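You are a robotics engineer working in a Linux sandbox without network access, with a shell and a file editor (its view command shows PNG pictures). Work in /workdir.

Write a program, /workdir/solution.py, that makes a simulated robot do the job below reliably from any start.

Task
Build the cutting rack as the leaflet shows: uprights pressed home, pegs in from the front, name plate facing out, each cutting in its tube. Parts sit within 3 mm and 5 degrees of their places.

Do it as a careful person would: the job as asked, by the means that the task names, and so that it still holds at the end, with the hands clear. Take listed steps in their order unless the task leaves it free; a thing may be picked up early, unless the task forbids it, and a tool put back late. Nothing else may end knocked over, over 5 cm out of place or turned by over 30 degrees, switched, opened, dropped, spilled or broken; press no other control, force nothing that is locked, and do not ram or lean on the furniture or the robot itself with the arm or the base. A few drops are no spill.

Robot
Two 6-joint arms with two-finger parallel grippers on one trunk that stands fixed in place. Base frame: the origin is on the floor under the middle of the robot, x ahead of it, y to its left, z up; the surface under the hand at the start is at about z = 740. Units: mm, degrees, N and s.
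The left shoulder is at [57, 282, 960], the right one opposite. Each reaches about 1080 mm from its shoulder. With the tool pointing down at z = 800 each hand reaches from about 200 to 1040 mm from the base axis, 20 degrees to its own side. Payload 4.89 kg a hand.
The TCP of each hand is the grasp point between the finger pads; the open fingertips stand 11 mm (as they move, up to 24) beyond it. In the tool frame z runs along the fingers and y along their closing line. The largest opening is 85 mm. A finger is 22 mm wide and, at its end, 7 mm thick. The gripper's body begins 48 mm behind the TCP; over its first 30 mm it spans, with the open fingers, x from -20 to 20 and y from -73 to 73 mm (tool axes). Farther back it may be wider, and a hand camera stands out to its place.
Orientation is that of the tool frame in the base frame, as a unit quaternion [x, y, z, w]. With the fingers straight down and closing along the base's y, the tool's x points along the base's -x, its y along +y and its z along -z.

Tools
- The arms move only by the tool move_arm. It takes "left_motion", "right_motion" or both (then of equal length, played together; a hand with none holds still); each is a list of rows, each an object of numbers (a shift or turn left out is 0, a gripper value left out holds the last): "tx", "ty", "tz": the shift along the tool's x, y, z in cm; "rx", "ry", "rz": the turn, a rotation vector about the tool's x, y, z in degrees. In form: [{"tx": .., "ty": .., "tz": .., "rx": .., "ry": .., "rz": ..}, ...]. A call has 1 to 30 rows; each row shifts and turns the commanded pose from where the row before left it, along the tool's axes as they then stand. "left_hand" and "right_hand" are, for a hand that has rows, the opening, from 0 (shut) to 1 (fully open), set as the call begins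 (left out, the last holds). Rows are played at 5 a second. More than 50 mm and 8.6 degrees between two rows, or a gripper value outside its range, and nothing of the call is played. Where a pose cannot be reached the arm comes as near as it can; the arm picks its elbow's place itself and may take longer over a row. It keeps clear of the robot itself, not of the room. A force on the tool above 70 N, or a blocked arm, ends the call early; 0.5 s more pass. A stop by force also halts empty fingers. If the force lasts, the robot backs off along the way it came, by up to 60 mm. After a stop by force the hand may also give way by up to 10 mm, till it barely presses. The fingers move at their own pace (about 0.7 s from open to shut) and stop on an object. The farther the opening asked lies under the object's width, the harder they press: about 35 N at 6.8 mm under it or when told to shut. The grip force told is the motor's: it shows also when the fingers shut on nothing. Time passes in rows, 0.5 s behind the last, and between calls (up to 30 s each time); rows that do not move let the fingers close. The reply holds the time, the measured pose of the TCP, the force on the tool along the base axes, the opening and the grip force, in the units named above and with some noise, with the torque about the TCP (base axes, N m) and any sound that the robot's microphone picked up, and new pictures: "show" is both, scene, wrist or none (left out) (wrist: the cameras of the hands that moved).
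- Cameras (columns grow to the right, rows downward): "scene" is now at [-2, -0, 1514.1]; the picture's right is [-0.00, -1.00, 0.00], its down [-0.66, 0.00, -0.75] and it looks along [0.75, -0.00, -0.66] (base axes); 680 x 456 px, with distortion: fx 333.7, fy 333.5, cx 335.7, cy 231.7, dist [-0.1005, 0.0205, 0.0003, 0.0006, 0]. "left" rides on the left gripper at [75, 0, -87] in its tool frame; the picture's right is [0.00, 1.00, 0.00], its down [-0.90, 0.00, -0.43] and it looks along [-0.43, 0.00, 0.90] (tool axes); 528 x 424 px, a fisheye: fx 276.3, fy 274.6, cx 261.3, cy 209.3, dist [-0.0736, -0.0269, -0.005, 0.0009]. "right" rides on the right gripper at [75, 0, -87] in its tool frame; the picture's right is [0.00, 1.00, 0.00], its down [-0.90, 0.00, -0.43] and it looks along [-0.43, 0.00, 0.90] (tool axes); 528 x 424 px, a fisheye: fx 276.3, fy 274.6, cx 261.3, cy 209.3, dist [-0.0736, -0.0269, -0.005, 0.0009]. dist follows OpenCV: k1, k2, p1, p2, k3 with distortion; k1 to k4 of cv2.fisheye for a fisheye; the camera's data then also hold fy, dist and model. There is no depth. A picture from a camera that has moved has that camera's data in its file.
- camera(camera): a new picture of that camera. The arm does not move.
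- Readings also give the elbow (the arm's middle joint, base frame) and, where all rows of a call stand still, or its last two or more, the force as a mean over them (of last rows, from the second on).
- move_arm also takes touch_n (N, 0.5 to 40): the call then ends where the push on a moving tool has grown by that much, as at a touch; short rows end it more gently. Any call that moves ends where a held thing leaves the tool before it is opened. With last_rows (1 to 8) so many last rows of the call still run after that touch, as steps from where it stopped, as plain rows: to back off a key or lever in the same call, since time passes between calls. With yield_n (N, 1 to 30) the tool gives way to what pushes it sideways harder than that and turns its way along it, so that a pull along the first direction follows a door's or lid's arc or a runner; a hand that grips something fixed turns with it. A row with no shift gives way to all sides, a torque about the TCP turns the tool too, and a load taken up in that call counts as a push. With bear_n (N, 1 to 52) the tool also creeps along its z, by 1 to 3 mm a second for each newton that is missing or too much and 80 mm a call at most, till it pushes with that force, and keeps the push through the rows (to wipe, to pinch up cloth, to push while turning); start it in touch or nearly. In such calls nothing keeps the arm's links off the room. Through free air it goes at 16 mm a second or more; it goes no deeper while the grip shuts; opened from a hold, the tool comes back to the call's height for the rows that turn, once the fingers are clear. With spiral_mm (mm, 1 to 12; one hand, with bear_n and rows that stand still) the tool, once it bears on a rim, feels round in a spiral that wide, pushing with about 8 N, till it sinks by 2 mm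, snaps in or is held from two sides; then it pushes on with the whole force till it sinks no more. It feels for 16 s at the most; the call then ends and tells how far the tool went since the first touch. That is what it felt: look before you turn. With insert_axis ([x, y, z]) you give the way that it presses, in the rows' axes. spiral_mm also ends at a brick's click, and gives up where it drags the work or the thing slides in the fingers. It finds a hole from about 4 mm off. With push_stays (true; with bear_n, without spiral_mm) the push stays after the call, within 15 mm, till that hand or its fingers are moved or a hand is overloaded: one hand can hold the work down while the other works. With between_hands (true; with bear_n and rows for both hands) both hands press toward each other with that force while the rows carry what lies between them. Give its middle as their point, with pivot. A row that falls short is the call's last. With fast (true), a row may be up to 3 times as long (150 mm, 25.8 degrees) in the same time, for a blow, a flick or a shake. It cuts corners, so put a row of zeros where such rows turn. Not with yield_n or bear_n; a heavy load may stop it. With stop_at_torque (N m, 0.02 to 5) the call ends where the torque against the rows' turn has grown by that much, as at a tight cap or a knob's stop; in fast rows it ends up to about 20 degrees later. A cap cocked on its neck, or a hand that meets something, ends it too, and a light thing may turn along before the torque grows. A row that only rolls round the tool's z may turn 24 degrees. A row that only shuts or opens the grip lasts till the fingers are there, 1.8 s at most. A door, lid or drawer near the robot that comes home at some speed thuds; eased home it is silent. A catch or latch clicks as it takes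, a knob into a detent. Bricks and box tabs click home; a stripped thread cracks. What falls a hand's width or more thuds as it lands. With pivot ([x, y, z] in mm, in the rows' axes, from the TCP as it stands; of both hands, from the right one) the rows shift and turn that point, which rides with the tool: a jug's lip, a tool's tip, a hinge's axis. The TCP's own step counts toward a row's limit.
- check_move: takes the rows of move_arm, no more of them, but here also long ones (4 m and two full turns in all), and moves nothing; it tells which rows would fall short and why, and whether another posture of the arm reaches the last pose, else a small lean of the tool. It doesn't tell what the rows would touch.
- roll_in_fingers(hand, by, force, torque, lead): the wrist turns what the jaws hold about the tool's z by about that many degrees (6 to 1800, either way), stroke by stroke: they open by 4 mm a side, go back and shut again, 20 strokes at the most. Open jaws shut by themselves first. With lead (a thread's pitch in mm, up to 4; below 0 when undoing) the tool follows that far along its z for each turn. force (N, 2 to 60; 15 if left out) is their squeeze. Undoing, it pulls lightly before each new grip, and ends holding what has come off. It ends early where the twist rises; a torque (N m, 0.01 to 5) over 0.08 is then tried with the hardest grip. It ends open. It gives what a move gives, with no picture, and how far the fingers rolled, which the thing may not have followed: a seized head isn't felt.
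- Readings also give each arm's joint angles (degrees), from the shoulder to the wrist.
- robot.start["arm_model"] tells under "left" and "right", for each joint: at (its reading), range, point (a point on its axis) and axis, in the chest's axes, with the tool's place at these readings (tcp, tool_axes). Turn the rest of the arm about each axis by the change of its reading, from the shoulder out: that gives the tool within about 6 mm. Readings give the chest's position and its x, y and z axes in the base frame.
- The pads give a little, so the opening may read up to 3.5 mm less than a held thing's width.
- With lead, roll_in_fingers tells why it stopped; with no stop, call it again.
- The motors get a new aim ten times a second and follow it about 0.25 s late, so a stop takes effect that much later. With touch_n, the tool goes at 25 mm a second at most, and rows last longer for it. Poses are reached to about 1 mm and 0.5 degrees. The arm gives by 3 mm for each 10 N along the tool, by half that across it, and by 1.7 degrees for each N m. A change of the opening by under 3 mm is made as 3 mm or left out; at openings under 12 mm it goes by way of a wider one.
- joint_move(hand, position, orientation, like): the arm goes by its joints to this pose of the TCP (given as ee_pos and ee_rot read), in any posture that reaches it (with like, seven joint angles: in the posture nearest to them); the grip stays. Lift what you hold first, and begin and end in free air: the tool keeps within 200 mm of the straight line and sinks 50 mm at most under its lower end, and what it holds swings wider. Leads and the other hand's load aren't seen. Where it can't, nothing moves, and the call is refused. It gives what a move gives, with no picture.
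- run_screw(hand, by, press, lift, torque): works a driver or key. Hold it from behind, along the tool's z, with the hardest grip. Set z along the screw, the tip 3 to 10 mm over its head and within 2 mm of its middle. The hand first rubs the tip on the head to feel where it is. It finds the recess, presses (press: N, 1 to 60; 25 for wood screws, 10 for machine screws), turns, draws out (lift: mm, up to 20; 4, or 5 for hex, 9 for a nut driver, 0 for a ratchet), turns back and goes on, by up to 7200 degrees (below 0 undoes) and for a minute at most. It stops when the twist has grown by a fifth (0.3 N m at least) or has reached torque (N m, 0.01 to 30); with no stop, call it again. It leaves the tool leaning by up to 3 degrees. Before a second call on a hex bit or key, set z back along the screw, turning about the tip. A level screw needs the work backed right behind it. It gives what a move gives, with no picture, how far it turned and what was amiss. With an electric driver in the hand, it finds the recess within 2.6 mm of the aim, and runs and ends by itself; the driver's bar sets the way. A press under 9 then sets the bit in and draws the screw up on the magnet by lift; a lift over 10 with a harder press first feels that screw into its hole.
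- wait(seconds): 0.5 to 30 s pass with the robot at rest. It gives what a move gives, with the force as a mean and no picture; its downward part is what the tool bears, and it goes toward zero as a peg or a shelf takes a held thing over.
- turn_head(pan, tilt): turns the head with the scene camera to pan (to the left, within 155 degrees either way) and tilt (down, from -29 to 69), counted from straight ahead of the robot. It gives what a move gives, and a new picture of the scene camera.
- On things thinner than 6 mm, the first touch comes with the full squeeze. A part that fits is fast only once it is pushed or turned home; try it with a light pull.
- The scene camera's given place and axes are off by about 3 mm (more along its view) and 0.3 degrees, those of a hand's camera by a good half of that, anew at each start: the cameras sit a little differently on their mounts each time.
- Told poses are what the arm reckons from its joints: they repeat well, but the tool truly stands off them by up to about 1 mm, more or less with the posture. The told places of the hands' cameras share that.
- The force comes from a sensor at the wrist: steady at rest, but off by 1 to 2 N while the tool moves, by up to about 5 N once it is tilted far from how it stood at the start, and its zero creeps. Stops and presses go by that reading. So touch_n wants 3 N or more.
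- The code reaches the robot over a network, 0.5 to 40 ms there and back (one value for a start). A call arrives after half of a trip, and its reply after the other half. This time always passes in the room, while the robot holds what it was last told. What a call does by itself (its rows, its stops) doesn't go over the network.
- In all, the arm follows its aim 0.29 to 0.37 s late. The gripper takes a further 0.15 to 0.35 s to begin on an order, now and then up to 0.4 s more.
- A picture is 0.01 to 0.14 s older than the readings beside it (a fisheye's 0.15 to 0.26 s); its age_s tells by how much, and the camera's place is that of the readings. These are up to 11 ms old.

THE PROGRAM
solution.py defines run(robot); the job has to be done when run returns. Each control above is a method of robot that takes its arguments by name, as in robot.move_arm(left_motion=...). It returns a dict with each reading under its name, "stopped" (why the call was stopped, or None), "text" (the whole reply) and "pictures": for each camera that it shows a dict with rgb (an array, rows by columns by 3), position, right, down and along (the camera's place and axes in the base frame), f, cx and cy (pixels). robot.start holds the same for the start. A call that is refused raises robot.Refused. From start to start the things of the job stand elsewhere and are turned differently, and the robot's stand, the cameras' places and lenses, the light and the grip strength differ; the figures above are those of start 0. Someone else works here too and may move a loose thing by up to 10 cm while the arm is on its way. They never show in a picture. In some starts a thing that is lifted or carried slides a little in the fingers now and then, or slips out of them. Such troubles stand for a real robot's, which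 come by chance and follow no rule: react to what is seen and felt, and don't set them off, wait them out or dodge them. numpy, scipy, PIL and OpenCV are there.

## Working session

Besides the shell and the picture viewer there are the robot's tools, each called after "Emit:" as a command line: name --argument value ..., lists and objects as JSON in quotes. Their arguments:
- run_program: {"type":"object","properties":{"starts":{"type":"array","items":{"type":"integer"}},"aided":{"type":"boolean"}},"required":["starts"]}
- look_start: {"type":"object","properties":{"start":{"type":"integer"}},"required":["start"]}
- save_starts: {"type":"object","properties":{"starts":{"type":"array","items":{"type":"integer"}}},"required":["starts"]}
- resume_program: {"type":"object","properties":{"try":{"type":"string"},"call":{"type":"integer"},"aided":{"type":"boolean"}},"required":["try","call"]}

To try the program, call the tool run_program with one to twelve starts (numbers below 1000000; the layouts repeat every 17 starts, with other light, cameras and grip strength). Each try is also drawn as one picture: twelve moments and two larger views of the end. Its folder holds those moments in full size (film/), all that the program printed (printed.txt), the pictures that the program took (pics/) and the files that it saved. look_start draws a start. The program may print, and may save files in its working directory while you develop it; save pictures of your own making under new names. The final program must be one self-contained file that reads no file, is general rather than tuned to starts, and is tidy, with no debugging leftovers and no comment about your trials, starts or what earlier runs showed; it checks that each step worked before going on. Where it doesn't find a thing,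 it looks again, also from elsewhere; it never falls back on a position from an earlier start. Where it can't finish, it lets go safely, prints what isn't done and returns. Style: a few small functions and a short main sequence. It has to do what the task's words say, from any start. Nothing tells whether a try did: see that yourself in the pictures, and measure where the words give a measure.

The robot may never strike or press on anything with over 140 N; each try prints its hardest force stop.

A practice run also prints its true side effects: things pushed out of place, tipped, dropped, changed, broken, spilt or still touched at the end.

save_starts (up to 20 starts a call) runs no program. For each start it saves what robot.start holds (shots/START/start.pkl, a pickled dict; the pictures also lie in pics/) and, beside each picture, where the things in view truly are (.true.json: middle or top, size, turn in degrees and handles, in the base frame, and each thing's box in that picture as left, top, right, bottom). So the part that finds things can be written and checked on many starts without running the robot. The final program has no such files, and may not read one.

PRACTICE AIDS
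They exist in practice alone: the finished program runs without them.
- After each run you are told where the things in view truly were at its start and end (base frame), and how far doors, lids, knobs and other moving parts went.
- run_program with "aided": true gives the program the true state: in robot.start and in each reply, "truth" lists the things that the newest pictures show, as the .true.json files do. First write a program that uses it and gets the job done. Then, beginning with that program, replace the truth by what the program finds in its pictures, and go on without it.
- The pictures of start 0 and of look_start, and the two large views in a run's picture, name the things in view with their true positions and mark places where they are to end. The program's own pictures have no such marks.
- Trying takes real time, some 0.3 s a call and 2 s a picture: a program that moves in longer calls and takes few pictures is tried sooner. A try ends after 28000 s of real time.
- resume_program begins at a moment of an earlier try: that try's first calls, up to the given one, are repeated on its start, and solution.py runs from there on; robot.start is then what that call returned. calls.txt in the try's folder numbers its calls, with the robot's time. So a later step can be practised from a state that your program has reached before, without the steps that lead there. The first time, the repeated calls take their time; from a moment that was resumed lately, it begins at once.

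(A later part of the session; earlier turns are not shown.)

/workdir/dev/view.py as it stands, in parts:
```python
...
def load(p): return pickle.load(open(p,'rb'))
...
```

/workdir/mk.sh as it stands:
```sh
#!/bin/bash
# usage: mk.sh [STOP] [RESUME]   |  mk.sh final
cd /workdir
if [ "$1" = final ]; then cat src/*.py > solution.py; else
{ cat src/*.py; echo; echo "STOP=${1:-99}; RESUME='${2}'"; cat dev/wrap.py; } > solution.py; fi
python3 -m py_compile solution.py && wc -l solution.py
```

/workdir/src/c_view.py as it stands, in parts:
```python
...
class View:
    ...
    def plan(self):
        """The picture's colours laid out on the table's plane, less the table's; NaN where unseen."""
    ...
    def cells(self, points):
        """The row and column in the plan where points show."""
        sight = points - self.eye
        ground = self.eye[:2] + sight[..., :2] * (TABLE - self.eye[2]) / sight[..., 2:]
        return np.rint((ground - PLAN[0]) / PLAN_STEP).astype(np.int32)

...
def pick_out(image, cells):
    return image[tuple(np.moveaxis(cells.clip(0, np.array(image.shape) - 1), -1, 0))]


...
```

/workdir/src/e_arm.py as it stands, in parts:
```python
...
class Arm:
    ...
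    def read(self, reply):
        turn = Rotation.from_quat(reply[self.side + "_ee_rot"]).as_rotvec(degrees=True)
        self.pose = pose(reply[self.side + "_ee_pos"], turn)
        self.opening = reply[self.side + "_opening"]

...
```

```bash
cd /workdir && cat src/f_job.py src/g_job.py dev/wrap.py
```

```text
# ---------------------------------------------------------------- planning

@dataclass
class Plan:
    """An arm's grip on a part: the tool's pose in the part's frame, and the fingers' opening."""
    cost: float
    arm: Arm
    tool: np.ndarray
    width: float
    opening: float


def crowding(boxes, obstacles):
    """A cost that grows as the boxes come near the obstacles, and is endless where they touch."""
    near = gaps(boxes, obstacles)
    return np.inf if near.min() < 0.6 else (np.maximum(0, 1 - near / 8) ** 2).sum() / 2


def plan_grip(bench, arms, part, start, goal):
    """The best way to take a part from one seat to another with a single grip, or None."""
    places = np.array([way @ seat.pose for way in (at(), None) for seat in (start, goal)
                       for way in [seat.exit if way is None else way]])
    costs, widths, tools = map(np.array, zip(*part.kind.grips))
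    poses = places[:, None] @ tools
    tilt = np.degrees(np.arccos(np.clip(-poses[..., 2, 2], -1, 1))).max(0)
    options = []
    for arm in arms:
        spare, roll = arm.spare(poses).min(0), abs(arm.posture(poses)[3]).max(0)
        total = costs + (tilt / 12) ** 2 + (roll / 130) ** 2 + 2 * np.exp(-spare / 12) + np.exp(-spare / 100)
        options += [Plan(total[i] + extra, arm, tools[i], widths[i], min(85, widths[i] + slack))
                    for i in np.flatnonzero((spare > 0) & (tilt < 56)) for slack, extra in ((14, 0), (7, 1.5))]
    obstacles = np.array([TABLE_BOX, *bench.boxes(without=[part])])
    best = Plan(np.inf, *[None] * 4)
    for plan in sorted(options, key=lambda option: option.cost):
        for place, opening in product(places[:2], (plan.opening, plan.width)):
            if plan.cost < best.cost:
                plan.cost += crowding(plan.arm.boxes(place @ plan.tool, opening), obstacles)
        best = min(best, plan, key=lambda option: option.cost)
    return best


def lowest(boxes):
    return (boxes[:, 2, 3] - abs(boxes[:, 2, :3]).sum(1)).min()


def highest(boxes):
    return (boxes[:, 2, 3] + abs(boxes[:, 2, :3]).sum(1)).max(initial=TABLE + 140)


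def plan_route(bench, arm, goal):
    """Poses that take the hand and its load to the goal: straight if near, else over everything."""
    load = [thing for thing in bench.things if thing.seat.owner is arm]
    carried = np.concatenate([NO_BOXES, *(inv(arm.pose) @ thing.boxes for thing in load)])
    obstacles = np.array([TABLE_BOX, *bench.boxes(without=load)])

    def moving(tool):
        return np.concatenate([arm.boxes(tool, round(arm.opening)), tool @ carried])

    def raised(tool, margin):
        return at(z=max(0, highest(obstacles) + margin - lowest(moving(tool)))) @ tool

    def path(corners, step):
        return [arm.within_reach(tool) for a, b in zip([arm.aim, *corners], corners) for tool in arm.line(a, b, step)]

    def clearance(tools):
        return min(gaps(moving(tool), obstacles).min() for tool in tools)

    routes = [[goal]] if distance(arm.aim, goal) < 110 else []
    routes += [[raised(arm.aim, margin), raised(goal, margin), goal] for margin in (25, 5, -25, -55)]
    at_ends = clearance([arm.aim, goal])
    for needed in (min(8, at_ends - 0.5), min(0.5, at_ends - 0.5)):
        for corners in routes:
            if clearance(path(corners, 14)) > needed:
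                return path(corners, 30)
    raise Trouble("there is no free way for the hand")


# ---------------------------------------------------------------- the job

HOVER = 70
IN_HAND = (2, 0.4, 2, 0.6, 2, 0.4)
ON_MOUNT = (1.5, 1.5, 2, 0.3, 0.3, 0.3)
LOOSE_THINGS = (GREEN_RAIL, DARK_RAIL, HOLDER, HOLDER, BLOCK, BLOCK, STAND, PEG, PEG)


class Job:
    def __init__(self, robot):
        self.robot, self.bench = robot, Bench()
        self.arms = [Arm(robot, "left"), Arm(robot, "right")]
        self.base = self.busy = None
        self.done = []

    # ------------------------------------------------------------ getting about

    def travel(self, arm, goal):
        if self.busy not in (None, arm):
            self.park(self.busy)
        self.busy = arm
        stop = arm.follow(plan_route(self.bench, arm, goal))
        if stop:
            raise Trouble(f"a move ended early: {stop}")

    def park(self, arm):
        self.travel(arm, tool_at(480, arm.sign * 520, 1080))
        self.busy = None

    def look_from(self, arm, tool):
        self.travel(arm, tool)
        return arm.look()

    def head_view(self):
        return View(self.robot.turn_head(pan=0, tilt=42)["pictures"]["scene"], np.eye(4), NO_BOXES)

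    # ------------------------------------------------------------ finding things

    def survey(self):
        """Finds the base, sets the hands' cameras right by it, and then finds all the rest."""
        for arm in self.arms:
            self.park(arm)
        views = [self.head_view()]
        self.base = self.bench.add(BASE, at())
        if not self.bench.search(self.base, views):
            raise Trouble("the base is not to be found")
        for arm in self.arms:
            self.calibrate(arm)
            x, y = self.base.pose[:2, 3]
            views += [self.look_from(arm, tool_at(x - 110, y + arm.sign * aside, 1060, 0, -10)) for aside in (110, 380)]
        for kind in LOOSE_THINGS:
            thing = self.bench.add(kind, at())
            if not self.bench.search(thing, views):
                raise Trouble(f"a {kind.name} is not to be found")
        for kind in (DARK_RAIL, GREEN_RAIL):
            self.bench.add(REST, self.bench.all(kind)[0].pose @ at(z=-12))
        for cutting in self.bench.all(CUTTING):
            cutting.plant = plant_of(cutting, views)

    def calibrate(self, arm):
        """Learns how the camera sits on its hand from four views of the base."""
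        views = []
        for aside, height, yaw in ((150, 200, 0), (60, 150, 90), (60, 90, 0), (60, 90, -90)):
            views.append(self.look_from(arm, at(*self.base.pose[:3, 3]) @ tool_at(-20, arm.sign * aside, height, yaw=yaw)))
            self.bench.fit(self.base, views[-1:], on_table(BASE, 7))
        for scale in (1, 0.3):
            spread = scale * np.array((*on_table(BASE, 2), *ON_MOUNT))
            motion, mount, support = align(self.base.edges, views, grown(self.base.boxes, -1.5), self.base.pose, spread)
            self.base.pose, arm.mount = motion @ self.base.pose, arm.mount @ mount
            for view in views:
                view.pose = view.pose @ mount

    def locate(self, thing, view):
        """Measures a thing anew, after the one that it sits on."""
        root = thing.root
        if root.kind is PEG or self.bench.fit(root, [view], on_table(root.kind, 3)) < GOOD_FIT:
            reach = 25 if root.kind is PEG else 130
            if not self.bench.search(root, [view], root.pose[:2, 3] + np.array([[-reach], [reach]])):
                raise Trouble(f"the {root.kind.name} is not where it was")
        if thing is not root and self.bench.fit(thing, [view], IN_SEAT, thing.pose) < GOOD_FIT:
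            raise Trouble(f"the {thing.kind.name} is not where it was")

    def check_hold(self, plan, part, view):
        """Measures how the part sits in the fingers."""
        arm = plan.arm
        if arm.opening < plan.width - 4.5:
            raise Trouble(f"the {part.kind.name} is not in the fingers")
        if self.bench.fit(part, [view], IN_HAND, arm.pose @ at(z=12)) < GOOD_FIT:
            raise Trouble(f"the {part.kind.name} has moved in the fingers")

    # ------------------------------------------------------------ moving parts

    def pick(self, plan, part):
        arm, planned = plan.arm, part.pose
        self.travel(arm, at(z=HOVER) @ part.pose @ plan.tool)
        arm.grip(plan.opening)
        self.locate(part, arm.look())
        if distance(planned, part.pose) > 6 or angle(planned, part.pose) > 6:
            raise Trouble(f"the {part.kind.name} has been moved")
        self.travel(arm, at(z=HOVER) @ part.pose @ plan.tool)
        if arm.slide(part.pose @ plan.tool, touch_n=6):
            raise Trouble(f"the fingers met something by the {part.kind.name}")
        self.locate(part, arm.look())
        arm.grip(plan.width - part.kind.squeeze)
        held = inv(arm.pose) @ part.pose
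        held[1, 3] = inv(plan.tool)[1, 3]
        way, part.seat = part.seat.exit, Seat(arm, held)
        if arm.slide(way @ arm.aim, touch_n=25):
            raise Trouble(f"the {part.kind.name} does not come free")
        self.check_hold(plan, part, arm.look())

    def place(self, plan, part, seat):
        arm = plan.arm

        def tool():
            return seat.pose @ inv(part.seat.place)

        aside = at(-75) if part.kind in (DARK_RAIL, GREEN_RAIL) and seat.owner is self.base else at()
        view = self.look_from(arm, aside @ seat.exit @ tool())
        self.check_hold(plan, part, view)
        if seat.owner:
            self.locate(seat.owner, view)
        self.travel(arm, seat.exit @ tool())
        arm.slide(tool(), 2.5, touch_n=12)
        if distance(arm.pose, tool()) > (12 if part.kind is UPRIGHT else 2):
            raise Trouble(f"the {part.kind.name} does not go in")
        arm.grip(plan.opening)
        part.seat = Seat(seat.owner, seat.place, seat.way)
        arm.slide(arm.within_reach(at(z=HOVER) @ arm.aim), 12)
        if part.kind is UPRIGHT:
            self.press(arm, part)
        self.locate(part, arm.look())

    def press(self, arm, upright):
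        """Presses an upright home with the shut fingers."""
        home = upright.pose @ at(z=104 + fingertip(0)) @ DOWN
        arm.grip(0)
        self.travel(arm, at(z=25) @ home)
        arm.slide(home, 2, touch_n=5)
        arm.follow([arm.aim] * 20, bear_n=50)
        arm.aim = arm.pose
        arm.slide(at(z=HOVER) @ home, 12)

    def stopovers(self, part):
        """Seats where a part may be put down to be gripped anew."""
        if part.kind is CUTTING:
            return [Seat(tube, at(z=120), (0, 0, 74)) for tube in self.bench.all(TUBE)
                    if tube in self.done and len(self.bench.family(tube)) == 1]
        if part.kind is GREEN_RAIL:
            return [Seat(None, self.bench.all(REST)[0].pose @ at(z=12))]
        return []

    def next_move(self, part, goal):
        """The plan for the part's next move and where that ends: at the goal or at a stopover."""
        best = plan_grip(self.bench, self.arms, part, part.seat, goal)
        cost, end = best.cost, goal
        for seat in self.stopovers(part) if cost > 5 else ():
            there, onward = (plan_grip(self.bench, self.arms, part, *leg) for leg in ((part.seat, seat), (seat, goal)))
            if there.cost / 2 + onward.cost + 3 < cost:
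                best, cost, end = there, there.cost / 2 + onward.cost + 3, seat
        if cost == np.inf:
            raise Trouble(f"there is no way to grip the {part.kind.name}")
        return best, end

    def install(self, kind, goal, plant=None):
        """Brings the nearest free part of a kind to its place in the rack."""
        free = [thing for thing in self.bench.all(kind) if thing not in self.done and thing.plant == plant]
        part = min(free, key=lambda thing: distance(thing.pose, goal.pose))
        for _ in range(3):
            plan, seat = self.next_move(part, goal)
            self.pick(plan, part)
            self.place(plan, part, seat)
            if seat is goal:
                break
        self.done.append(part)
        return part

    def build(self):
        base = self.base
        uprights = [self.install(UPRIGHT, Seat(base, at(5, y, 24), (0, 0, 28))) for y in UPRIGHT_YS]
        self.install(DARK_RAIL, Seat(base, at(5, 0, 48.7), (0, 0, 90)))
        green = self.install(GREEN_RAIL, Seat(base, at(5, 0, 94), (0, 0, 45)))
        for upright in uprights:
            self.install(PEG, Seat(upright, at(-8, 0, 78.2), (-52, 0, 0)))
        self.install(PLATE, Seat(base, at(-32.5, 0, 24), (0, 0, 20)))
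        tubes = [self.install(TUBE, Seat(green, at(0, y, -84), (0, 0, 104))) for y in TUBE_YS]
        for i in (0, 5, 1, 4, 2, 3):
            self.install(CUTTING, Seat(tubes[i], at(z=120), (0, 0, 74)), PLANT_ORDER[i])


def plant_of(cutting, views):
    """Tells a cutting's plant by the colour of its leaves."""
    leaves = apply(cutting.pose, np.array(list(product([0], (-6, 0, 6), range(24, 48, 4)))))
    hues = np.concatenate([view.plan[tuple(view.cells(leaves).T)][:, :2] for view in views])
    return max(LEAVES, key=lambda plant: np.nansum(np.exp(-(norm(hues - LEAVES[plant], axis=1) / 0.25) ** 2)))


def run(robot):
    job = Job(robot)
    job.survey()
    job.build()
    job.park(job.busy)


# ======================= DEV HARNESS =======================
import pickle as _pk, io as _io, time as _time, traceback as _tb, os as _os, sys as _sys
_KINDS={k.name:k for k in globals().values() if isinstance(k,Kind)}
_S=dict(n=0,clock=0,fit=0,log=None,job=None,t0=_time.time())
np.set_printoptions(precision=1,suppress=True,linewidth=200)
def _log(*a):
    if _S['log']: _S['log'].write(f"[{_S['n']}|{_S['clock']:.0f}] "+' '.join(map(str,a))+'\n'); _S['log'].flush()
def _p(T): return ' '.join(f'{v:.1f}' for v in T[:3,3])+' / '+' '.join(f'{v:.2f}' for v in rotvec(T))
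class _Robot:
    def __init__(s,r): s._r=r; s.start=r.start; s.Refused=r.Refused
    def __getattr__(s,name):
        f=getattr(s._r,name)
        def call(**kw):
            rep=f(**kw); _S['n']+=1; _S['clock']=rep.get('clock',_S['clock']); _S['rep']=rep if 'clock' in rep else _S.get('rep')
            if rep.get('truth'): _S['truth']=rep['truth']
            if rep.get('stopped') or 'sound' in rep['text'] or 'heard' in rep['text']: _log('  !!',rep.get('stopped'),'|',[l for l in rep['text'].split('\n') if 'sound' in l or 'heard' in l])
            _S['text']=rep['text']
            return rep
        return call
class _Pk(_pk.Pickler):
    def persistent_id(s,o):
        if isinstance(o,Kind): return ('kind',o.name)
        if isinstance(o,_Robot): return ('robot',)
        if isinstance(o,type) and globals().get(o.__name__) is o and o.__module__==Kind.__module__: return ('class',o.__name__)
class _Un(_pk.Unpickler):
    def persistent_load(s,i): return _KINDS[i[1]] if i[0]=='kind' else globals()[i[1]] if i[0]=='class' else _S.get('robot')
def _view_state(v): return dict(lens={**v.lens,'rgb':cv2.imencode('.png',v.lens['rgb'])[1]},pose=v.pose,hands=v.hands)
def _wrap(cls,name,before=None,after=None):
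    if not hasattr(cls,name): return
    f=getattr(cls,name)
    def g(*a,**k):
        c=before(*a,**k) if before else None
        try: r=f(*a,**k)
        except Trouble as e:
            if not getattr(e,'seen',0): _log('TROUBLE in',name,':',e); e.seen=1
            raise
        if after: after(r,c,*a,**k)
        return r
    setattr(cls,name,g)
def _after_follow(r,c,s,path,**o):
    rep=_S['rep']; h=s.side
    if o or r or distance(s.pose,path[-1])>4: _log(f'  {h[0]} move',o,'to',path[-1][:3,3],'err',s.pose[:3,3]-path[-1][:3,3],f'{angle(s.pose,path[-1]):.1f}deg F',rep[h+'_ft_force'],'open',s.opening,rep[h+'_grip_force'],r or '')
def _after_look(v,c,s,*a):
    v.id=_S['n']; _pk.dump(_view_state(v),open(f'v{v.id}.pkl','wb'))
def _before_fit(b,t,views,spread,frame=None):
    if not _S.get('searching'):
        with open(f"f{_S['fit']}.pkl",'wb') as f: _Pk(f).dump((b,t,[getattr(v,'id',0) for v in views],spread,frame))
    return t.pose
def _after_fit(r,c,b,t,views,spread,frame=None):
    if _S.get('searching'): return
    F=at(*c[:3,3]) if frame is None else frame; d=inv(F)@t.pose@inv(c)@F
    _log(f"  fit{_S['fit']} v{getattr(views[0],'id',0)} {t.kind.name}{' HELD' if isinstance(t.seat.owner,Arm) else ''} sup {float(r):.2f} d {_p(d)}"+(f'  at {t.pose[0,3]:.1f} {t.pose[1,3]:.1f} {yaw_of(t.pose):.2f}' if t.seat.owner is None else '')); _S['fit']+=1
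def _before_search(b,t,views,*a,**k):
    with open(f"s{_S['n']}_{b.things.index(t)}.pkl",'wb') as f: _Pk(f).dump((b,t,[getattr(v,'id',0) for v in views],a,k))
    _S['searching']=1
def _after_search(r,c,b,t,*a,**k):
    _S['searching']=0; _log('  search',t.kind.name,r,_p(t.pose))
def _plan_txt(p,part):
    T=part.pose@p.tool; return f'{p.arm.side} cost {p.cost:.1f} w {p.width} o {p.opening} at {p.tool[:3,3]} z {np.round(T[:3,2],2).tolist()} yaw {yaw_of(T@DOWN):.0f} spare {float(p.arm.spare(T)):.0f}'
_wrap(Arm,'follow',after=_after_follow); _wrap(Arm,'look',after=_after_look); _wrap(Job,'head_view',after=_after_look)
_wrap(Bench,'fit',_before_fit,_after_fit); _wrap(Bench,'search',_before_search,_after_search)
_wrap(Job,'pick',lambda j,p,part,*a:_log('PICK',part.kind.name,part.plant or '',part.pose[:3,3],_plan_txt(p,part)))
_wrap(Job,'place',lambda j,p,part,seat,*a:_log('PLACE',part.kind.name,seat.pose[:3,3]))
_wrap(Job,'calibrate',after=lambda r,c,j,arm,*a:_log('MOUNT',arm.side,_p(arm.mount)))
for _n in ('travel','locate','check_hold','press','survey','next_move','recover'): _wrap(Job,_n)
_install=Job.install
def _inst(j,kind,*a,**k):
    i=_S.get('i',0); _S['i']=i+1
    if i<len(j.done): return j.done[i]
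    with open(f'ck{i}.pkl','wb') as f: _Pk(f).dump((j,_S['n']))
    _log(f"=== STEP {i} {kind.name} (resume call {_S['n']}) real {_time.time()-_S['t0']:.0f}")
    if i>=STOP: raise KeyboardInterrupt
    return _install(j,kind,*a,**k)
Job.install=_inst
_run=run
def run(robot):
    _S['log']=open('log.txt','w'); r=_S['robot']=_Robot(robot); _S['t0']=_time.time()
    if RESUME:
        j,_S['n']=_Un(open(RESUME,'rb')).load()
        Job.__init__=lambda s,robot: s.__dict__.update(j.__dict__); Job.survey=lambda s:None
    try: _run(r)
    except KeyboardInterrupt: pass
    except Exception: _log(_tb.format_exc()); print(_tb.format_exc()[-300:])
    _log('END real',round(_time.time()-_S['t0']))
```

```bash
cd /workdir && cat dev/lib.py dev/t2.py && ./mk.sh 7
```

```text
import sys,glob,pickle,os
sys.path.insert(0,'/workdir/dev')
import view as V
from view import load,save,big,stack
SRC=''.join(open(f).read() for f in sorted(glob.glob('/workdir/src/*.py')))
exec(compile(SRC,'src','exec'))
np.set_printoptions(precision=2,suppress=True,linewidth=170)
def toolpose(c,h):
    T=np.eye(4); T[:3,:3]=Rotation.from_quat(c['read'][h+'_ee_rot']).as_matrix(); T[:3,3]=c['read'][h+'_ee_pos']; return T
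def overlay(view,edges,k=3,im=None,col=(0,255,255)):
    if im is None: im=cv2.resize(view.lens['rgb'],None,fx=k,fy=k,interpolation=cv2.INTER_CUBIC)
    for p in view.project(edges[:,0]): cv2.circle(im,tuple(np.round((p+.5)*k-.5).astype(int)),1,col,-1)
    return im
def crop(im,view,P,k,w,h=None,flip=True):
    h=h or w; u,v=(view.project(np.array(P,float))*k).astype(int); im=np.pad(im,((1500,1500),(1500,1500),(0,0)))[v+1500-h:v+1500+h,u+1500-w:u+1500+w]
    return im[::-1,::-1] if flip else im
def fitdims(model,n,x0,sig,rs=(4,3,2,1.5,1.5)):
    """model(p,i)->view,edges(world),boxes; generic dimension fit"""
    x0=np.array(x0,float); sig=np.array(sig,float); x=np.zeros(len(x0))
    for reach in rs:
        A=[];m=[];s=[]
        for i in range(n):
            v,E,B=model(x0+x*sig,i); idx=np.concatenate([E,np.arange(len(E))[:,None,None]*np.ones((1,1,3))],1)
            sight=unit(v.eye-E[:,0]); f=np.einsum("nij,nj->ni",E[:,2:],sight); sm=(E[:,2]*E[:,3]).sum(1)>.9
            k=np.where(sm,f.prod(1)<0,f.max(1)>.15)&v.shows(E[:,0],grown(B,-1.5))
            if k.sum()==0: continue
            px=v.project(E[k,0]); al=unit(v.project(E[k,0]+.1*E[k,1])-px); ac=al[:,::-1]*(-1,1)
            off=np.linspace(-reach-1.5,reach+1.5,61); mi,st=nearest_edges(off,contrast_across(v,px,al,ac,off,.6),reach)
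            J=[]
            for d in np.eye(len(x))*1e-4:
                v2,E2,_=model(x0+(x+d)*sig,i)
                if len(E2)!=len(E): v2,E2,_=model(x0+(x-d)*sig,i); sg=-1
                else: sg=1
                J.append(sg*((v2.project(E2[k,0])-px)*ac).sum(1)*1e4)
            A.append(np.transpose(J)); m.append(mi); s.append(st)
        A=np.concatenate(A);m=np.concatenate(m);s=np.concatenate(s)
        for _ in range(6):
            w=s**2/(1+(m/(reach/3.5))**2)**2*3
            st=np.linalg.solve(A.T*w@A+np.eye(len(x)),A.T@(w*m)-x); x+=st; m=m-A@st
    print('support',np.mean((abs(m)<.8)&(s>.3)).round(2),len(m))
    return x0+x*sig
from lib import *
import time
class R: start=load('/workdir/shots/0/start.pkl')
K={k.name:k for k in list(globals().values()) if isinstance(k,Kind)}
def txt(p,part):
    T=part.pose@p.tool; return f'{p.arm.side[0]} c{p.cost:.1f} o{p.opening:.0f} {np.round(p.tool[:3,3]).tolist()} z{np.round(T[:2,2],2).tolist()} yaw{yaw_of(T@DOWN):.0f}'
for s in map(int,sys.argv[1:]):
    j=Job(R); t0=time.time()
    for n,T in load(f'/workdir/tmp/lay{s}.pkl'): j.bench.add(K[n],T)
    j.base=j.bench.all(BASE)[0]
    for k in (DARK_RAIL,GREEN_RAIL): j.bench.add(REST,j.bench.all(k)[0].pose@at(z=-12))
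    for c,p in zip(sorted(j.bench.all(CUTTING),key=lambda t:(t.pose[1,3]<j.base.pose[1,3],t.pose[0,3])),['coleus','inch plant','inch plant','pothos','coleus','pothos']): c.plant=p
    def pick(p,part): print('  ',part.kind.name,part.pose[:2,3].round(),txt(p,part),round(time.time()-t0))
    def place(p,part,seat): part.seat=seat
    j.pick,j.place=pick,place; print('start',s,j.base.pose[:2,3])
    try: j.build()
    except Trouble as e: print('   !!',e)
1027 solution.py
```

Emit:
run_program --starts '[0]'

```text
start 0: the program ran to its end; ended at 67 s after 40 calls; force stops 0; side effects: none; picture: runs/008_start0/film.png
truly, at the start (base frame, mm): rack base middle [846.0, 56.0, 756.0], turned -93.0 degrees; locking peg middle [785.0, 388.0, 749.0], turned -108.0 degrees; locking peg middle [818.0, 463.0, 749.0], turned -63.0 degrees; dark rail middle [720.0, 54.0, 756.0], turned -93.0 degrees; green rail middle [988.0, 46.0, 756.0], turned -90.0 degrees; rooting tube middle [752.0, 315.0, 808.0], turned -90.0 degrees; pothos cutting middle [818.0, -329.0, 812.0], turned -107.0 degrees; rooting tube middle [807.0, 315.0, 808.0], turned -90.0 degrees; inch plant cutting middle [1016.0, 458.0, 812.0], turned -85.0 degrees; rooting tube middle [862.0, 316.0, 808.0], turned -90.0 degrees; coleus cutting middle [897.0, 447.0, 812.0], turned -85.0 degrees; rooting tube middle [745.0, -208.0, 808.0], turned -94.0 degrees; pothos cutting middle [933.0, -364.0, 812.0], turned -107.0 degrees; rooting tube middle [800.0, -212.0, 808.0], turned -94.0 degrees; inch plant cutting middle [956.0, 452.0, 812.0], turned -85.0 degrees; rooting tube middle [854.0, -216.0, 808.0], turned -94.0 degrees
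truly, at the end (base frame, mm): rack base middle [846.0, 56.0, 756.0], turned -93.0 degrees; locking peg middle [785.0, 388.0, 749.0], turned -108.0 degrees; locking peg middle [818.0, 463.0, 749.0], turned -63.0 degrees; dark rail middle [720.0, 54.0, 756.0], turned -93.0 degrees; green rail middle [988.0, 46.0, 756.0], turned -90.0 degrees; rooting tube middle [752.0, 315.0, 808.0], turned -90.0 degrees; pothos cutting middle [818.0, -329.0, 812.0], turned -107.0 degrees; rooting tube middle [807.0, 315.0, 808.0], turned -90.0 degrees; inch plant cutting middle [1016.0, 458.0, 812.0], turned -85.0 degrees; rooting tube middle [862.0, 316.0, 808.0], turned -90.0 degrees; coleus cutting middle [897.0, 447.0, 812.0], turned -85.0 degrees; rooting tube middle [745.0, -208.0, 808.0], turned -94.0 degrees; pothos cutting middle [933.0, -364.0, 812.0], turned -107.0 degrees; rooting tube middle [800.0, -212.0, 808.0], turned -94.0 degrees; inch plant cutting middle [956.0, 452.0, 812.0], turned -85.0 degrees; rooting tube middle [854.0, -216.0, 808.0], turned -94.0 degrees
        ~~~~~~~~^^^^^^^^^^^^^^^^
  File "solution.py", line 931, in plant_of
    hues = np.concatenate([view.plan[tuple(view.cells(leaves).T)][:, :2] for view in views])
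                           ~~~~~~~~~^^^^^^^^^^^^^^^^^^^^^^^^^^^^^
IndexError: index 616 is out of bounds for axis 1 with size 616
```

```bash
cd /workdir && cat runs/008_start0/log.txt | head -60; python3 - <<'E'
import re
s=open('/workdir/src/g_job.py').read()
s=s.replace("view.plan[tuple(view.cells(leaves).T)][:, :2]","pick_out(view.plan, view.cells(leaves))[:, :2]")
open('/workdir/src/g_job.py','w').write(s)
s=open('/workdir/src/c_view.py').read()
s=s.replace("np.array(image.shape) - 1), -1, 0))]","np.array(image.shape[:2]) - 1), -1, 0))]")
open('/workdir/src/c_view.py','w').write(s)
E
./mk.sh 7
```

```text
[3|8]   search base True 844.7 61.6 740.0 / 0.00 0.00 -2.57
[6|14]   fit0 v6 base sup 0.81 d -0.8 -4.9 0.0 / 0.00 0.00 -0.07  at 844.0 56.7 -2.63
[9|18]   fit1 v9 base sup 0.76 d 1.7 -1.9 -0.0 / 0.00 0.00 -0.12  at 845.7 54.7 -2.76
[12|22]   fit2 v12 base sup 0.62 d -1.4 2.5 0.0 / 0.00 0.00 0.27  at 844.2 57.2 -2.48
[15|26]   fit3 v15 base sup 0.53 d 1.8 0.6 0.0 / 0.00 0.00 -0.17  at 846.0 57.8 -2.65
[15|26] MOUNT left -0.7 1.1 -1.6 / -0.18 0.18 -0.01
[25|45]   fit4 v25 base sup 0.86 d -0.6 -2.4 0.0 / 0.00 0.00 -0.05  at 845.5 53.8 -2.64
[28|49]   fit5 v28 base sup 0.81 d 3.3 1.8 0.0 / 0.00 0.00 -0.13  at 848.9 55.6 -2.77
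[31|54]   fit6 v31 base sup 0.67 d -3.0 -1.7 0.0 / 0.00 0.00 0.07  at 845.9 53.8 -2.70
[34|58]   fit7 v34 base sup 0.72 d -1.7 3.1 0.0 / 0.00 0.00 -0.08  at 844.2 56.9 -2.78
[34|58] MOUNT right 2.3 -0.1 -1.4 / -0.24 -0.01 -0.03
[40|67]   search green rail True 988.4 45.4 752.0 / 0.00 0.00 -0.13
[40|67]   search dark rail True 720.0 53.7 752.0 / 0.00 0.00 -2.59
[40|67]   search tube holder True 845.0 -215.1 740.0 / 0.00 0.00 -3.92
[40|67]   search tube holder True 852.0 315.5 740.0 / 0.00 0.00 0.46
[40|67]   search cutting block True 875.7 -346.4 740.0 / 0.00 0.00 -17.08
[40|67]   search cutting block True 956.9 452.4 740.0 / 0.00 0.00 5.50
[40|67]   search plate stand True 726.9 -380.5 740.0 / 0.00 0.00 -6.36
[40|67]   search peg True 814.2 460.4 740.0 / 0.00 0.00 27.63
[40|67]   search peg True 779.3 389.2 740.0 / 0.00 0.00 -16.87
[40|67] Traceback (most recent call last):
  File "solution.py", line 1024, in run
    try: _run(r)
         ~~~~^^^
  File "solution.py", line 937, in run
    job.survey()
    ~~~~~~~~~~^^
  File "solution.py", line 976, in g
    try: r=f(*a,**k)
           ~^^^^^^^^
  File "solution.py", line 795, in survey
    cutting.plant = plant_of(cutting, views)
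                    ~~~~~~~~^^^^^^^^^^^^^^^^
  File "solution.py", line 931, in plant_of
    hues = np.concatenate([view.plan[tuple(view.cells(leaves).T)][:, :2] for view in views])
                           ~~~~~~~~~^^^^^^^^^^^^^^^^^^^^^^^^^^^^^
IndexError: index 616 is out of bounds for axis 1 with size 616

[40|67] END real 70
1027 solution.py
```

Emit:
run_program --starts '[0]'

```text
start 0: the program ran to its end; ended at 215 s after 113 calls; force stops 0; side effects: rack rail dark is still touched; picture: runs/009_start0/film.png
truly, at the start (base frame, mm): rack base middle [846.0, 56.0, 756.0], turned -93.0 degrees; locking peg middle [785.0, 388.0, 749.0], turned -108.0 degrees; locking peg middle [818.0, 463.0, 749.0], turned -63.0 degrees; dark rail middle [720.0, 54.0, 756.0], turned -93.0 degrees; green rail middle [988.0, 46.0, 756.0], turned -90.0 degrees; rooting tube middle [752.0, 315.0, 808.0], turned -90.0 degrees; pothos cutting middle [818.0, -329.0, 812.0], turned -107.0 degrees; rooting tube middle [807.0, 315.0, 808.0], turned -90.0 degrees; inch plant cutting middle [1016.0, 458.0, 812.0], turned -85.0 degrees; rooting tube middle [862.0, 316.0, 808.0], turned -90.0 degrees; coleus cutting middle [897.0, 447.0, 812.0], turned -85.0 degrees; rooting tube middle [745.0, -208.0, 808.0], turned -94.0 degrees; pothos cutting middle [933.0, -364.0, 812.0], turned -107.0 degrees; rooting tube middle [800.0, -212.0, 808.0], turned -94.0 degrees; inch plant cutting middle [956.0, 452.0, 812.0], turned -85.0 degrees; rooting tube middle [854.0, -216.0, 808.0], turned -94.0 degrees
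truly, at the end (base frame, mm): rack base middle [846.0, 56.0, 756.0], turned -93.0 degrees; locking peg middle [818.0, 463.0, 749.0], turned -63.0 degrees; dark rail middle [851.0, 56.0, 796.0], turned -92.0 degrees; green rail middle [988.0, 46.0, 756.0], turned -90.0 degrees; rooting tube middle [752.0, 315.0, 808.0], turned -90.0 degrees; pothos cutting middle [818.0, -329.0, 812.0], turned -107.0 degrees; rooting tube middle [807.0, 315.0, 808.0], turned -90.0 degrees; inch plant cutting middle [1016.0, 458.0, 812.0], turned -85.0 degrees; rooting tube middle [862.0, 316.0, 808.0], turned -90.0 degrees; coleus cutting middle [897.0, 447.0, 812.0], turned -85.0 degrees; rooting tube middle [744.0, -208.0, 808.0], turned -94.0 degrees; pothos cutting middle [933.0, -364.0, 812.0], turned -107.0 degrees; rooting tube middle [799.0, -212.0, 808.0], turned -94.0 degrees; inch plant cutting middle [956.0, 452.0, 812.0], turned -85.0 degrees; rooting tube middle [854.0, -216.0, 808.0], turned -94.0 degrees; coleus cutting middle [875.0, -346.0, 812.0], turned -107.0 degrees
nstall
    self.place(plan, part, seat)
    ~~~~~~~~~~^^^^^^^^^^^^^^^^^^
  File "solution.py", line 976, in g
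    try: r=f(*a,**k)
           ~^^^^^^^^
  File "solution.py", line 863, in place
    raise Trouble(f"the {part.kind.name} does not go in")
<run_path>.Trouble: the dark rail does not go in
```

```bash
cd /workdir && sed -n '20,200p' runs/009_start0/log.txt | grep -v '^  ' | cut -c1-220
```

```text
[40|67]   search peg True 782.9 388.1 740.0 / 0.00 0.00 -16.71
[40|67] === STEP 0 upright (resume call 40) real 68
[40|67] PICK upright  [936.9 316.3 770. ] left cost 1.2 w 26 o 40 at [-1.   0.  90.9] z [0.17, 0.0, -0.98] yaw 0 spare 67
[43|92]   l move {'left_hand': 0.47058823529411764} to [935.9 316.3 930.9] err [-0.1  1.4  2.3] 0.3deg F [0.1, 0.3, 0.1] open 40.4 0.1 
[45|93]   fit8 v45 tube holder sup 0.86 d -0.0 0.3 0.0 / 0.00 0.00 0.07  at 851.9 316.0 0.56
[45|93]   fit9 v45 upright sup 0.84 d 0.0 -0.1 0.1 / -0.08 0.04 0.09
[47|98]   l move {'touch_n': 6} to [936.  316.8 861. ] err [0.  1.  2.4] 0.3deg F [0.5, 0.2, 0.5] open 40.4 0.1 
[49|99]   fit10 v49 tube holder sup 0.82 d -0.4 0.4 0.0 / 0.00 0.00 -0.16  at 851.5 316.4 0.40
[49|99]   fit11 v49 upright sup 0.82 d -0.1 0.1 0.0 / 0.05 0.28 -0.05
[50|101]   l move {'left_hand': 0.21176470588235294} to [936.  316.8 861. ] err [0.1 1.  2.6] 0.5deg F [0.7, -0.3, -0.1] open 26.0 34.0 
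[51|104]   l move {'touch_n': 25} to [936.  316.8 891. ] err [-0.8  1.1  2.2] 0.4deg F [0.6, 0.3, -1.7] open 26.0 34.6 
[53|104]   fit12 v53 upright HELD sup 0.70 d -0.3 0.1 0.0 / 0.31 -0.02 -0.07
[53|104] PLACE upright [859.6 231.  764. ]
[56|109]   fit13 v56 upright HELD sup 0.82 d -0.1 0.3 0.4 / 0.30 0.41 -0.03
[56|109]   fit14 v56 base sup 0.93 d -0.5 -0.2 0.0 / 0.00 0.00 0.04  at 846.0 56.2 -2.61
[58|113]   l move {'touch_n': 12} to [857.6 230.5 857.7] err [0.2 0.9 2.1] 0.4deg F [-0.8, 0.2, 0.0] open 26.0 33.9 
[59|114]   l move {'left_hand': 0.47058823529411764} to [857.6 230.5 857.7] err [0.2 0.9 2.1] 0.5deg F [0.2, 0.1, -0.2] open 40.0 0.0 
[61|117]   l move {'left_hand': 0.0} to [857.6 230.5 927.7] err [-0.4  0.8  2.4] 0.4deg F [0.5, 0.1, -0.5] open 0.0 26.2 
[63|121]   l move {'touch_n': 5} to [859.  230.8 892.2] err [0.  1.  2.5] 0.4deg F [0.2, 0.0, 0.2] open 0.0 26.5 
[64|126]   !! None | ['heard: snap']
[64|126]   l move {'bear_n': 50} to [859.  230.8 892.2] err [-0.2  0.8 -0.8] 0.6deg F [-9.4, 2.0, 50.4] open 0.0 25.0 
[65|128]   l move {} to [859.  230.8 962.2] err [  0.8   0.6 -27.5] 0.5deg F [0.8, 0.0, -1.1] open 0.0 26.5 fell short
[67|129]   fit15 v67 base sup 0.87 d 0.2 0.0 0.0 / 0.00 0.00 0.09  at 846.2 56.2 -2.52
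[67|129]   fit16 v67 upright sup 0.86 d -0.0 -0.1 0.1 / -0.14 0.02 0.03
[67|129] === STEP 1 upright (resume call 67) real 124
[67|129] PICK upright  [ 930.1 -220.8  770. ] right cost 1.3 w 26 o 40 at [-1.   0.  90.9] z [0.17, -0.01, -0.98] yaw -4 spare 56
[70|140]   r move {'right_hand': 0.47058823529411764} to [ 929.1 -220.8  930.9] err [-0.3 -1.  -0.1] 0.2deg F [-0.8, 0.3, -0.4] open 40.0 0.1 
[72|141]   fit17 v72 tube holder sup 0.89 d -0.0 0.8 0.0 / 0.00 0.00 0.02  at 845.3 -214.3 -3.87
[72|141]   fit18 v72 upright sup 0.86 d 0.0 -0.0 0.0 / -0.05 0.06 0.08
[74|146]   r move {'touch_n': 6} to [ 929.2 -219.9  861. ] err [-0.1 -1.2  0.7] 0.3deg F [-0.5, 0.8, -0.1] open 40.0 0.0 
[76|147]   fit19 v76 tube holder sup 0.75 d -0.3 -0.1 0.0 / 0.00 0.00 -0.03  at 844.9 -214.4 -3.90
[76|147]   fit20 v76 upright sup 0.81 d 0.1 -0.0 0.1 / -0.02 0.28 -0.04
[77|149]   r move {'right_hand': 0.21176470588235294} to [ 929.2 -219.9  861. ] err [-0.1 -1.2  0.8] 0.3deg F [-0.7, 0.9, 0.0] open 26.0 34.2 
[78|151]   r move {'touch_n': 25} to [ 929.2 -219.9  891. ] err [-1.  -1.1  1. ] 0.3deg F [-0.8, 1.4, -0.8] open 26.0 34.5 
[80|152]   fit21 v80 upright HELD sup 0.79 d -0.2 0.3 0.2 / -0.32 -0.19 0.10
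[80|152] PLACE upright [ 843.6 -118.8  764. ]
[83|157]   fit22 v83 upright HELD sup 0.80 d 0.2 0.1 -0.1 / -0.02 0.20 0.03
[83|157]   fit23 v83 base sup 0.89 d 0.4 0.3 0.0 / 0.00 0.00 -0.01  at 846.6 56.5 -2.52
[85|161]   r move {'touch_n': 12} to [ 842.7 -118.7  855.7] err [-0.2 -0.6  1.3] 0.3deg F [-0.9, 0.6, 1.9] open 26.0 35.0 
[86|162]   r move {'right_hand': 0.47058823529411764} to [ 842.7 -118.7  855.7] err [-0.7 -1.1  0.3] 0.1deg F [-1.3, 0.6, -0.7] open 40.0 0.0 
[88|165]   r move {'right_hand': 0.0} to [ 842.7 -118.7  925.7] err [-0.7 -1.2  0.5] 0.1deg F [-1.0, 1.4, -0.1] open 0.0 26.3 
[90|169]   r move {'touch_n': 5} to [ 843.9 -118.5  892.2] err [-1.  -1.7  1.6] 0.3deg F [-1.1, 0.6, 2.3] open 0.0 26.5 
[91|174]   !! None | ['heard: snap']
[91|174]   r move {'bear_n': 50} to [ 843.9 -118.5  892.2] err [-0.3 -1.   0.2] 0.7deg F [-11.0, -3.5, 49.7] open 0.0 24.8 
[92|176]   r move {} to [ 843.9 -118.5  962.2] err [  0.4  -0.2 -28.5] 0.6deg F [-1.2, 0.7, -0.3] open 0.0 26.5 fell short
[94|177]   fit24 v94 base sup 0.86 d -0.1 -0.3 0.0 / 0.00 0.00 -0.01  at 846.5 56.3 -2.54
[94|177]   fit25 v94 upright sup 0.86 d -0.1 -0.1 0.1 / -0.04 0.05 0.09
[94|177] === STEP 2 dark rail (resume call 94) real 180
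[94|177] PICK dark rail  [720.1  53.6 752. ] left cost 1.1 w 52 o 66 at [-0.   0.  16.8] z [-0.0, -0.0, -1.0] yaw -93 spare 163
[97|189]   l move {'left_hand': 0.7764705882352941} to [720.1  53.6 838.8] err [ 1.2 -0.1  0.3] 0.3deg F [0.2, -0.1, 0.0] open 66.0 0.0 
[99|190]   fit26 v99 dark rail sup 0.91 d -0.3 -0.3 0.0 / 0.00 0.00 -0.04  at 719.8 53.4 -2.60
[101|195]   l move {'touch_n': 6} to [719.8  53.4 768.8] err [0.8 0.  0.6] 0.4deg F [0.3, -0.1, 0.3] open 66.0 0.0 
[103|196]   fit27 v103 dark rail sup 0.76 d 0.4 0.0 0.0 / 0.00 0.00 0.02  at 720.2 53.4 -2.58
[104|198]   l move {'left_hand': 0.5176470588235295} to [719.8  53.4 768.8] err [0.7 0.  0.7] 0.4deg F [-0.1, -0.1, 0.9] open 52.0 34.2 
[105|200]   l move {'touch_n': 25} to [719.8  53.4 798.8] err [ 1.4 -0.2  0.6] 0.4deg F [0.4, -0.1, -1.5] open 52.0 35.1 
[107|202]   fit28 v107 dark rail HELD sup 0.71 d 0.6 -0.2 -0.8 / -0.01 0.12 -0.01
[107|202] PLACE dark rail [851.5  56.  788.7]
[110|205]   fit29 v110 dark rail HELD sup 0.75 d -0.1 0.3 0.4 / -0.01 -0.63 0.20
[110|205]   fit30 v110 base sup 0.99 d -0.4 -0.2 0.0 / 0.00 0.00 -0.00  at 846.1 56.1 -2.54
[113|215]   l move {'touch_n': 12} to [851.   55.2 805.8] err [0.1 0.4 3.2] 0.3deg F [-0.5, -3.3, 0.6] open 52.0 34.1 
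[113|215] TROUBLE in place : the dark rail does not go in
[113|215] Traceback (most recent call last):
<run_path>.Trouble: the dark rail does not go in

[113|215] END real 223
```

View /workdir/runs/009_start0/film.png

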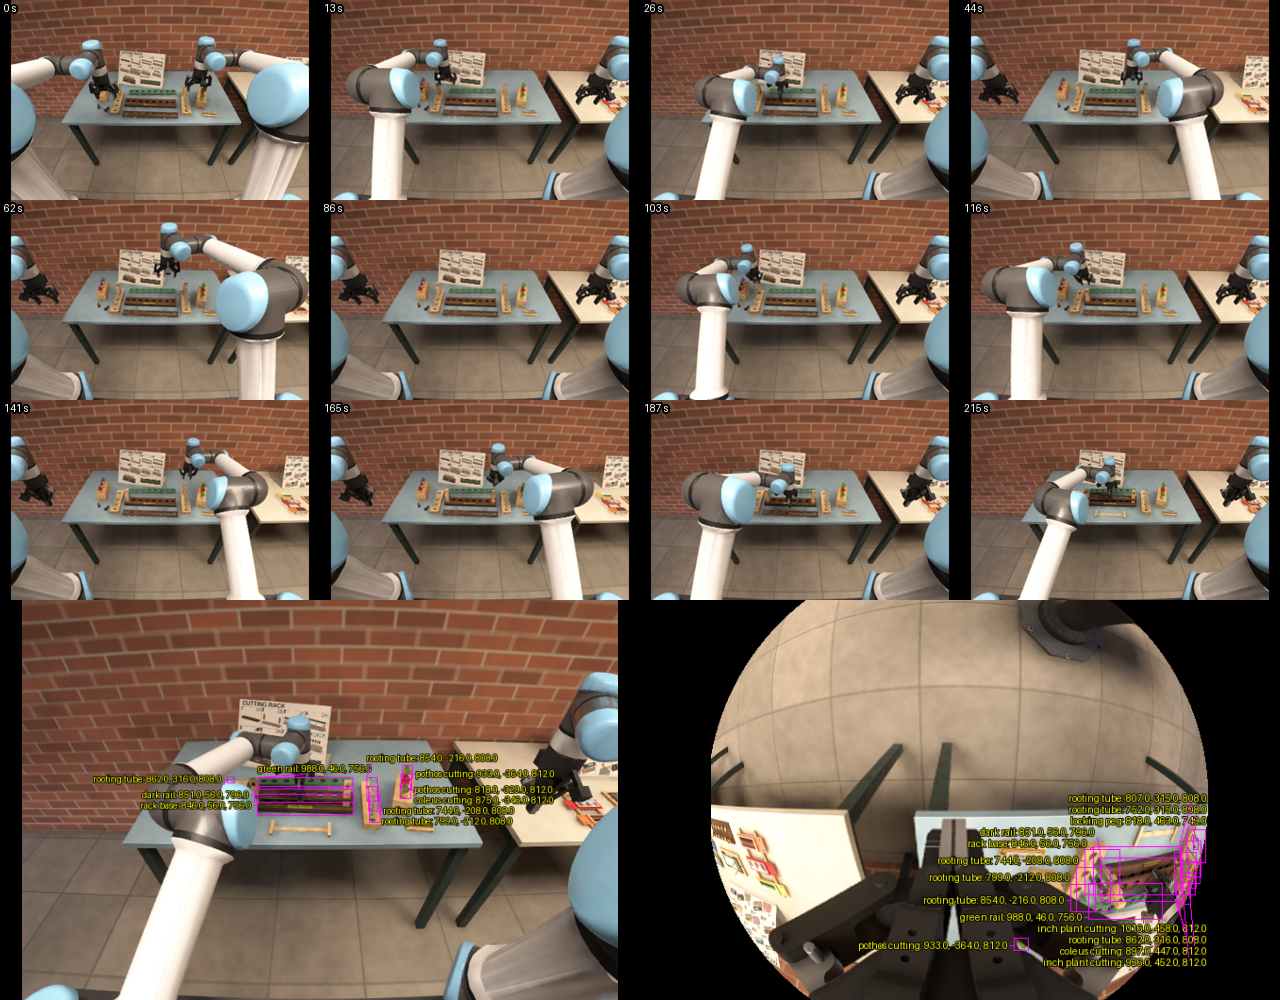

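```bash
cd /workdir && python3 - <<'E'
import json,glob,numpy as np
seen=set()
for s in range(17):
    T={}
    for f in glob.glob(f'shots/{s}/pics/*.true.json'):
        d=json.load(open(f))
        for t in (d if isinstance(d,list) else d.get('things',d.get('truth'))):
            p=t.get('middle') or t.get('top'); T[(t['name'],tuple(p))]=t
            if t['name'] not in seen: seen.add(t['name']); print(t)
    row=[]
    for (n,p),t in sorted(T.items()):
        if 'cutting' in n and 'block' not in n or 'green' in n or 'peg' in n:
            r=min(np.hypot(p[0]-60,p[1]-420),np.hypot(p[0]-60,p[1]+420)); row.append(f"{n[:3]} {p[0]:.0f},{p[1]:.0f} r{r:.0f} y{t['turn']+90:.0f}" if 'turn' in t else f"{n[:3]} r{r:.0f}")
    print(s,' | '.join(row))
E
```

```text
Traceback (most recent call last):
  File "<stdin>", line 8, in <module>
TypeError: 'NoneType' object is not iterable
```

```bash
cd /workdir && head -c 700 shots/0/pics/000_scene.true.json; echo; ls shots/0 shots/0/pics tmp runs/009_start0 | tr '\n' ' '
```

```text
{"time_s": 0.0, "things": [{"name": "rack base", "centre": [846.0, 56.0, 756.0], "size": [400.0, 80.0, 32.0], "yaw": -93.0, "tilt": 0, "foot_top_z": [740.0, 772.0], "box": [258, 223, 378, 247]}, {"name": "locking peg", "centre": [785.0, 388.0, 749.0], "size": [20.0, 48.0, 18.0], "yaw": -108.0, "tilt": 0, "foot_top_z": [740.0, 758.0], "box": [212, 243, 224, 256]}, {"name": "locking peg", "centre": [818.0, 463.0, 749.0], "size": [20.0, 48.0, 18.0], "yaw": -63.0, "tilt": 0, "foot_top_z": [740.0, 758.0], "box": [197, 236, 205, 248]}, {"name": "dark rail", "centre": [720.0, 54.0, 756.0], "size": [400.0, 52.0, 8.0], "yaw": -93.0, "tilt": 0, "foot_top_z": [752.0, 760.0], "box": [253, 252, 382, 270]
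runs/009_start0: calls.txt ck0.pkl ck1.pkl ck2.pkl f0.pkl f1.pkl f10.pkl f11.pkl f12.pkl f13.pkl f14.pkl f15.pkl f16.pkl f17.pkl f18.pkl f19.pkl f2.pkl f20.pkl f21.pkl f22.pkl f23.pkl f24.pkl f25.pkl f26.pkl f27.pkl f28.pkl f29.pkl f3.pkl f30.pkl f4.pkl f5.pkl f6.pkl f7.pkl f8.pkl f9.pkl film film.png log.txt pics printed.txt s3_0.pkl s40_1.pkl s40_13.pkl s40_17.pkl s40_2.pkl s40_21.pkl s40_23.pkl s40_24.pkl s40_3.pkl s40_8.pkl solution.py v103.pkl v107.pkl v110.pkl v12.pkl v15.pkl v18.pkl v21.pkl v25.pkl v28.pkl v3.pkl v31.pkl v34.pkl v37.pkl v40.pkl v45.pkl v49.pkl v53.pkl v56.pkl v6.pkl v67.pkl v72.pkl v76.pkl v80.pkl v83.pkl v9.pkl v94.pkl v99.pkl  shots/0: pics start.pkl  shots/0/pics: 000_left.json 000_left.png 000_left.true.json 000_right.json 000_right.png 000_right.true.json 000_scene.json 000_scene.png 000_scene.true.json  tmp: L.png R.png a.png a2.png a4.png b.png c.png cal0.pkl lay0.pkl lay1.pkl lay2.pkl lay3.pkl lay4.pkl lay5.pkl lay6.pkl lay7.pkl lay8.pkl m1.png m2.png o1 o2 
```

```bash
cd /workdir && python3 - <<'E'
import json,glob,numpy as np
seen=set()
for s in range(17):
    T={}
    for f in glob.glob(f'shots/{s}/pics/*.true.json'):
        for t in json.load(open(f))['things']:
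            T[(t['name'],tuple(t['centre']))]=t
            if t['name'] not in seen: seen.add(t['name']); print(t['name'],t['size'],t['foot_top_z'])
    row=[]
    for (n,p),t in sorted(T.items()):
        r=min(np.hypot(p[0]-60,p[1]-420),np.hypot(p[0]-60,p[1]+420))
        if 'cutting' in n and r>900 or 'green' in n or 'peg' in n or 'base' in n:
            row.append(f"{n[:3]} {p[0]:.0f},{p[1]:.0f} r{r:.0f} y{(t['yaw']+270)%360-180:.0f}")
    print(s,' | '.join(row))
E
```

```text
rack base [400.0, 80.0, 32.0] [740.0, 772.0]
locking peg [20.0, 48.0, 18.0] [740.0, 758.0]
dark rail [400.0, 52.0, 8.0] [752.0, 760.0]
green rail [400.0, 52.0, 8.0] [752.0, 760.0]
rooting tube [25.0, 25.0, 120.0] [748.0, 868.0]
pothos cutting [37.0, 28.0, 127.0] [749.0, 876.0]
inch plant cutting [37.0, 28.0, 127.0] [749.0, 876.0]
coleus cutting [37.0, 28.0, 127.0] [749.0, 876.0]
0 gre 988,46 r1001 y0 | inc 1016,458 r957 y5 | loc 785,388 r726 y-18 | loc 818,463 r759 y27 | rac 846,56 r866 y-3
1 gre 977,16 r1002 y-4 | loc 656,381 r597 y3 | loc 744,402 r684 y132 | rac 811,62 r832 y-5
2 gre 992,-19 r1015 y1 | inc 979,358 r921 y-2 | loc 698,351 r642 y-26 | loc 806,465 r747 y30 | rac 852,7 r893 y7
3 gre 929,-6 r963 y-6 | loc 602,419 r542 y18 | loc 605,325 r553 y152 | rac 770,10 r820 y-3
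4 gre 882,108 r879 y0 | loc 606,504 r552 y53 | loc 617,441 r557 y-1 | rac 779,85 r793 y0
5 gre 880,150 r863 y0 | loc 597,560 r555 y24 | loc 621,490 r565 y-1 | rac 771,163 r756 y-2
6 gre 991,91 r987 y1 | inc 984,476 r926 y-21 | loc 697,421 r637 y-24 | loc 745,538 r695 y-9 | rac 875,95 r877 y-1
7 gre 918,141 r902 y-10 | loc 673,587 r635 y165 | loc 692,514 r639 y-5 | rac 788,146 r778 y-2
8 gre 972,-9 r1000 y5 | loc 698,347 r642 y-20 | loc 732,450 r673 y-22 | pot 997,-378 r938 y-11 | rac 866,-14 r902 y-2
9 gre 954,10 r984 y-6 | loc 679,439 r619 y-5 | loc 710,388 r651 y5 | pot 974,-324 r919 y0 | rac 796,43 r827 y-5
10 gre 979,16 r1004 y1 | inc 972,371 r913 y11 | inc 1031,382 r972 y11 | loc 707,337 r652 y35 | loc 810,408 r750 y-11 | rac 854,4 r896 y-8
11 gre 1012,-62 r1017 y-2 | loc 709,277 r665 y1 | loc 738,367 r680 y92 | rac 845,-63 r862 y0
12 gre 958,39 r975 y-2 | loc 649,336 r595 y8 | loc 661,475 r604 y17 | rac 817,39 r847 y0
13 gre 978,-16 r1003 y2 | inc 975,417 r915 y24 | loc 725,343 r669 y-13 | loc 739,433 r679 y7 | pot 996,-392 r936 y-15 | rac 835,8 r878 y-3
14 gre 860,99 r862 y9 | loc 608,474 r551 y-14 | loc 617,412 r557 y-34 | rac 732,107 r741 y-2
15 gre 904,64 r916 y-6 | loc 619,450 r560 y-1 | loc 650,556 r605 y25 | rac 779,87 r792 y3
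16 gre 866,-43 r890 y0 | loc 610,365 r553 y-5 | loc 647,299 r599 y125 | rac 757,-42 r793 y-4
```

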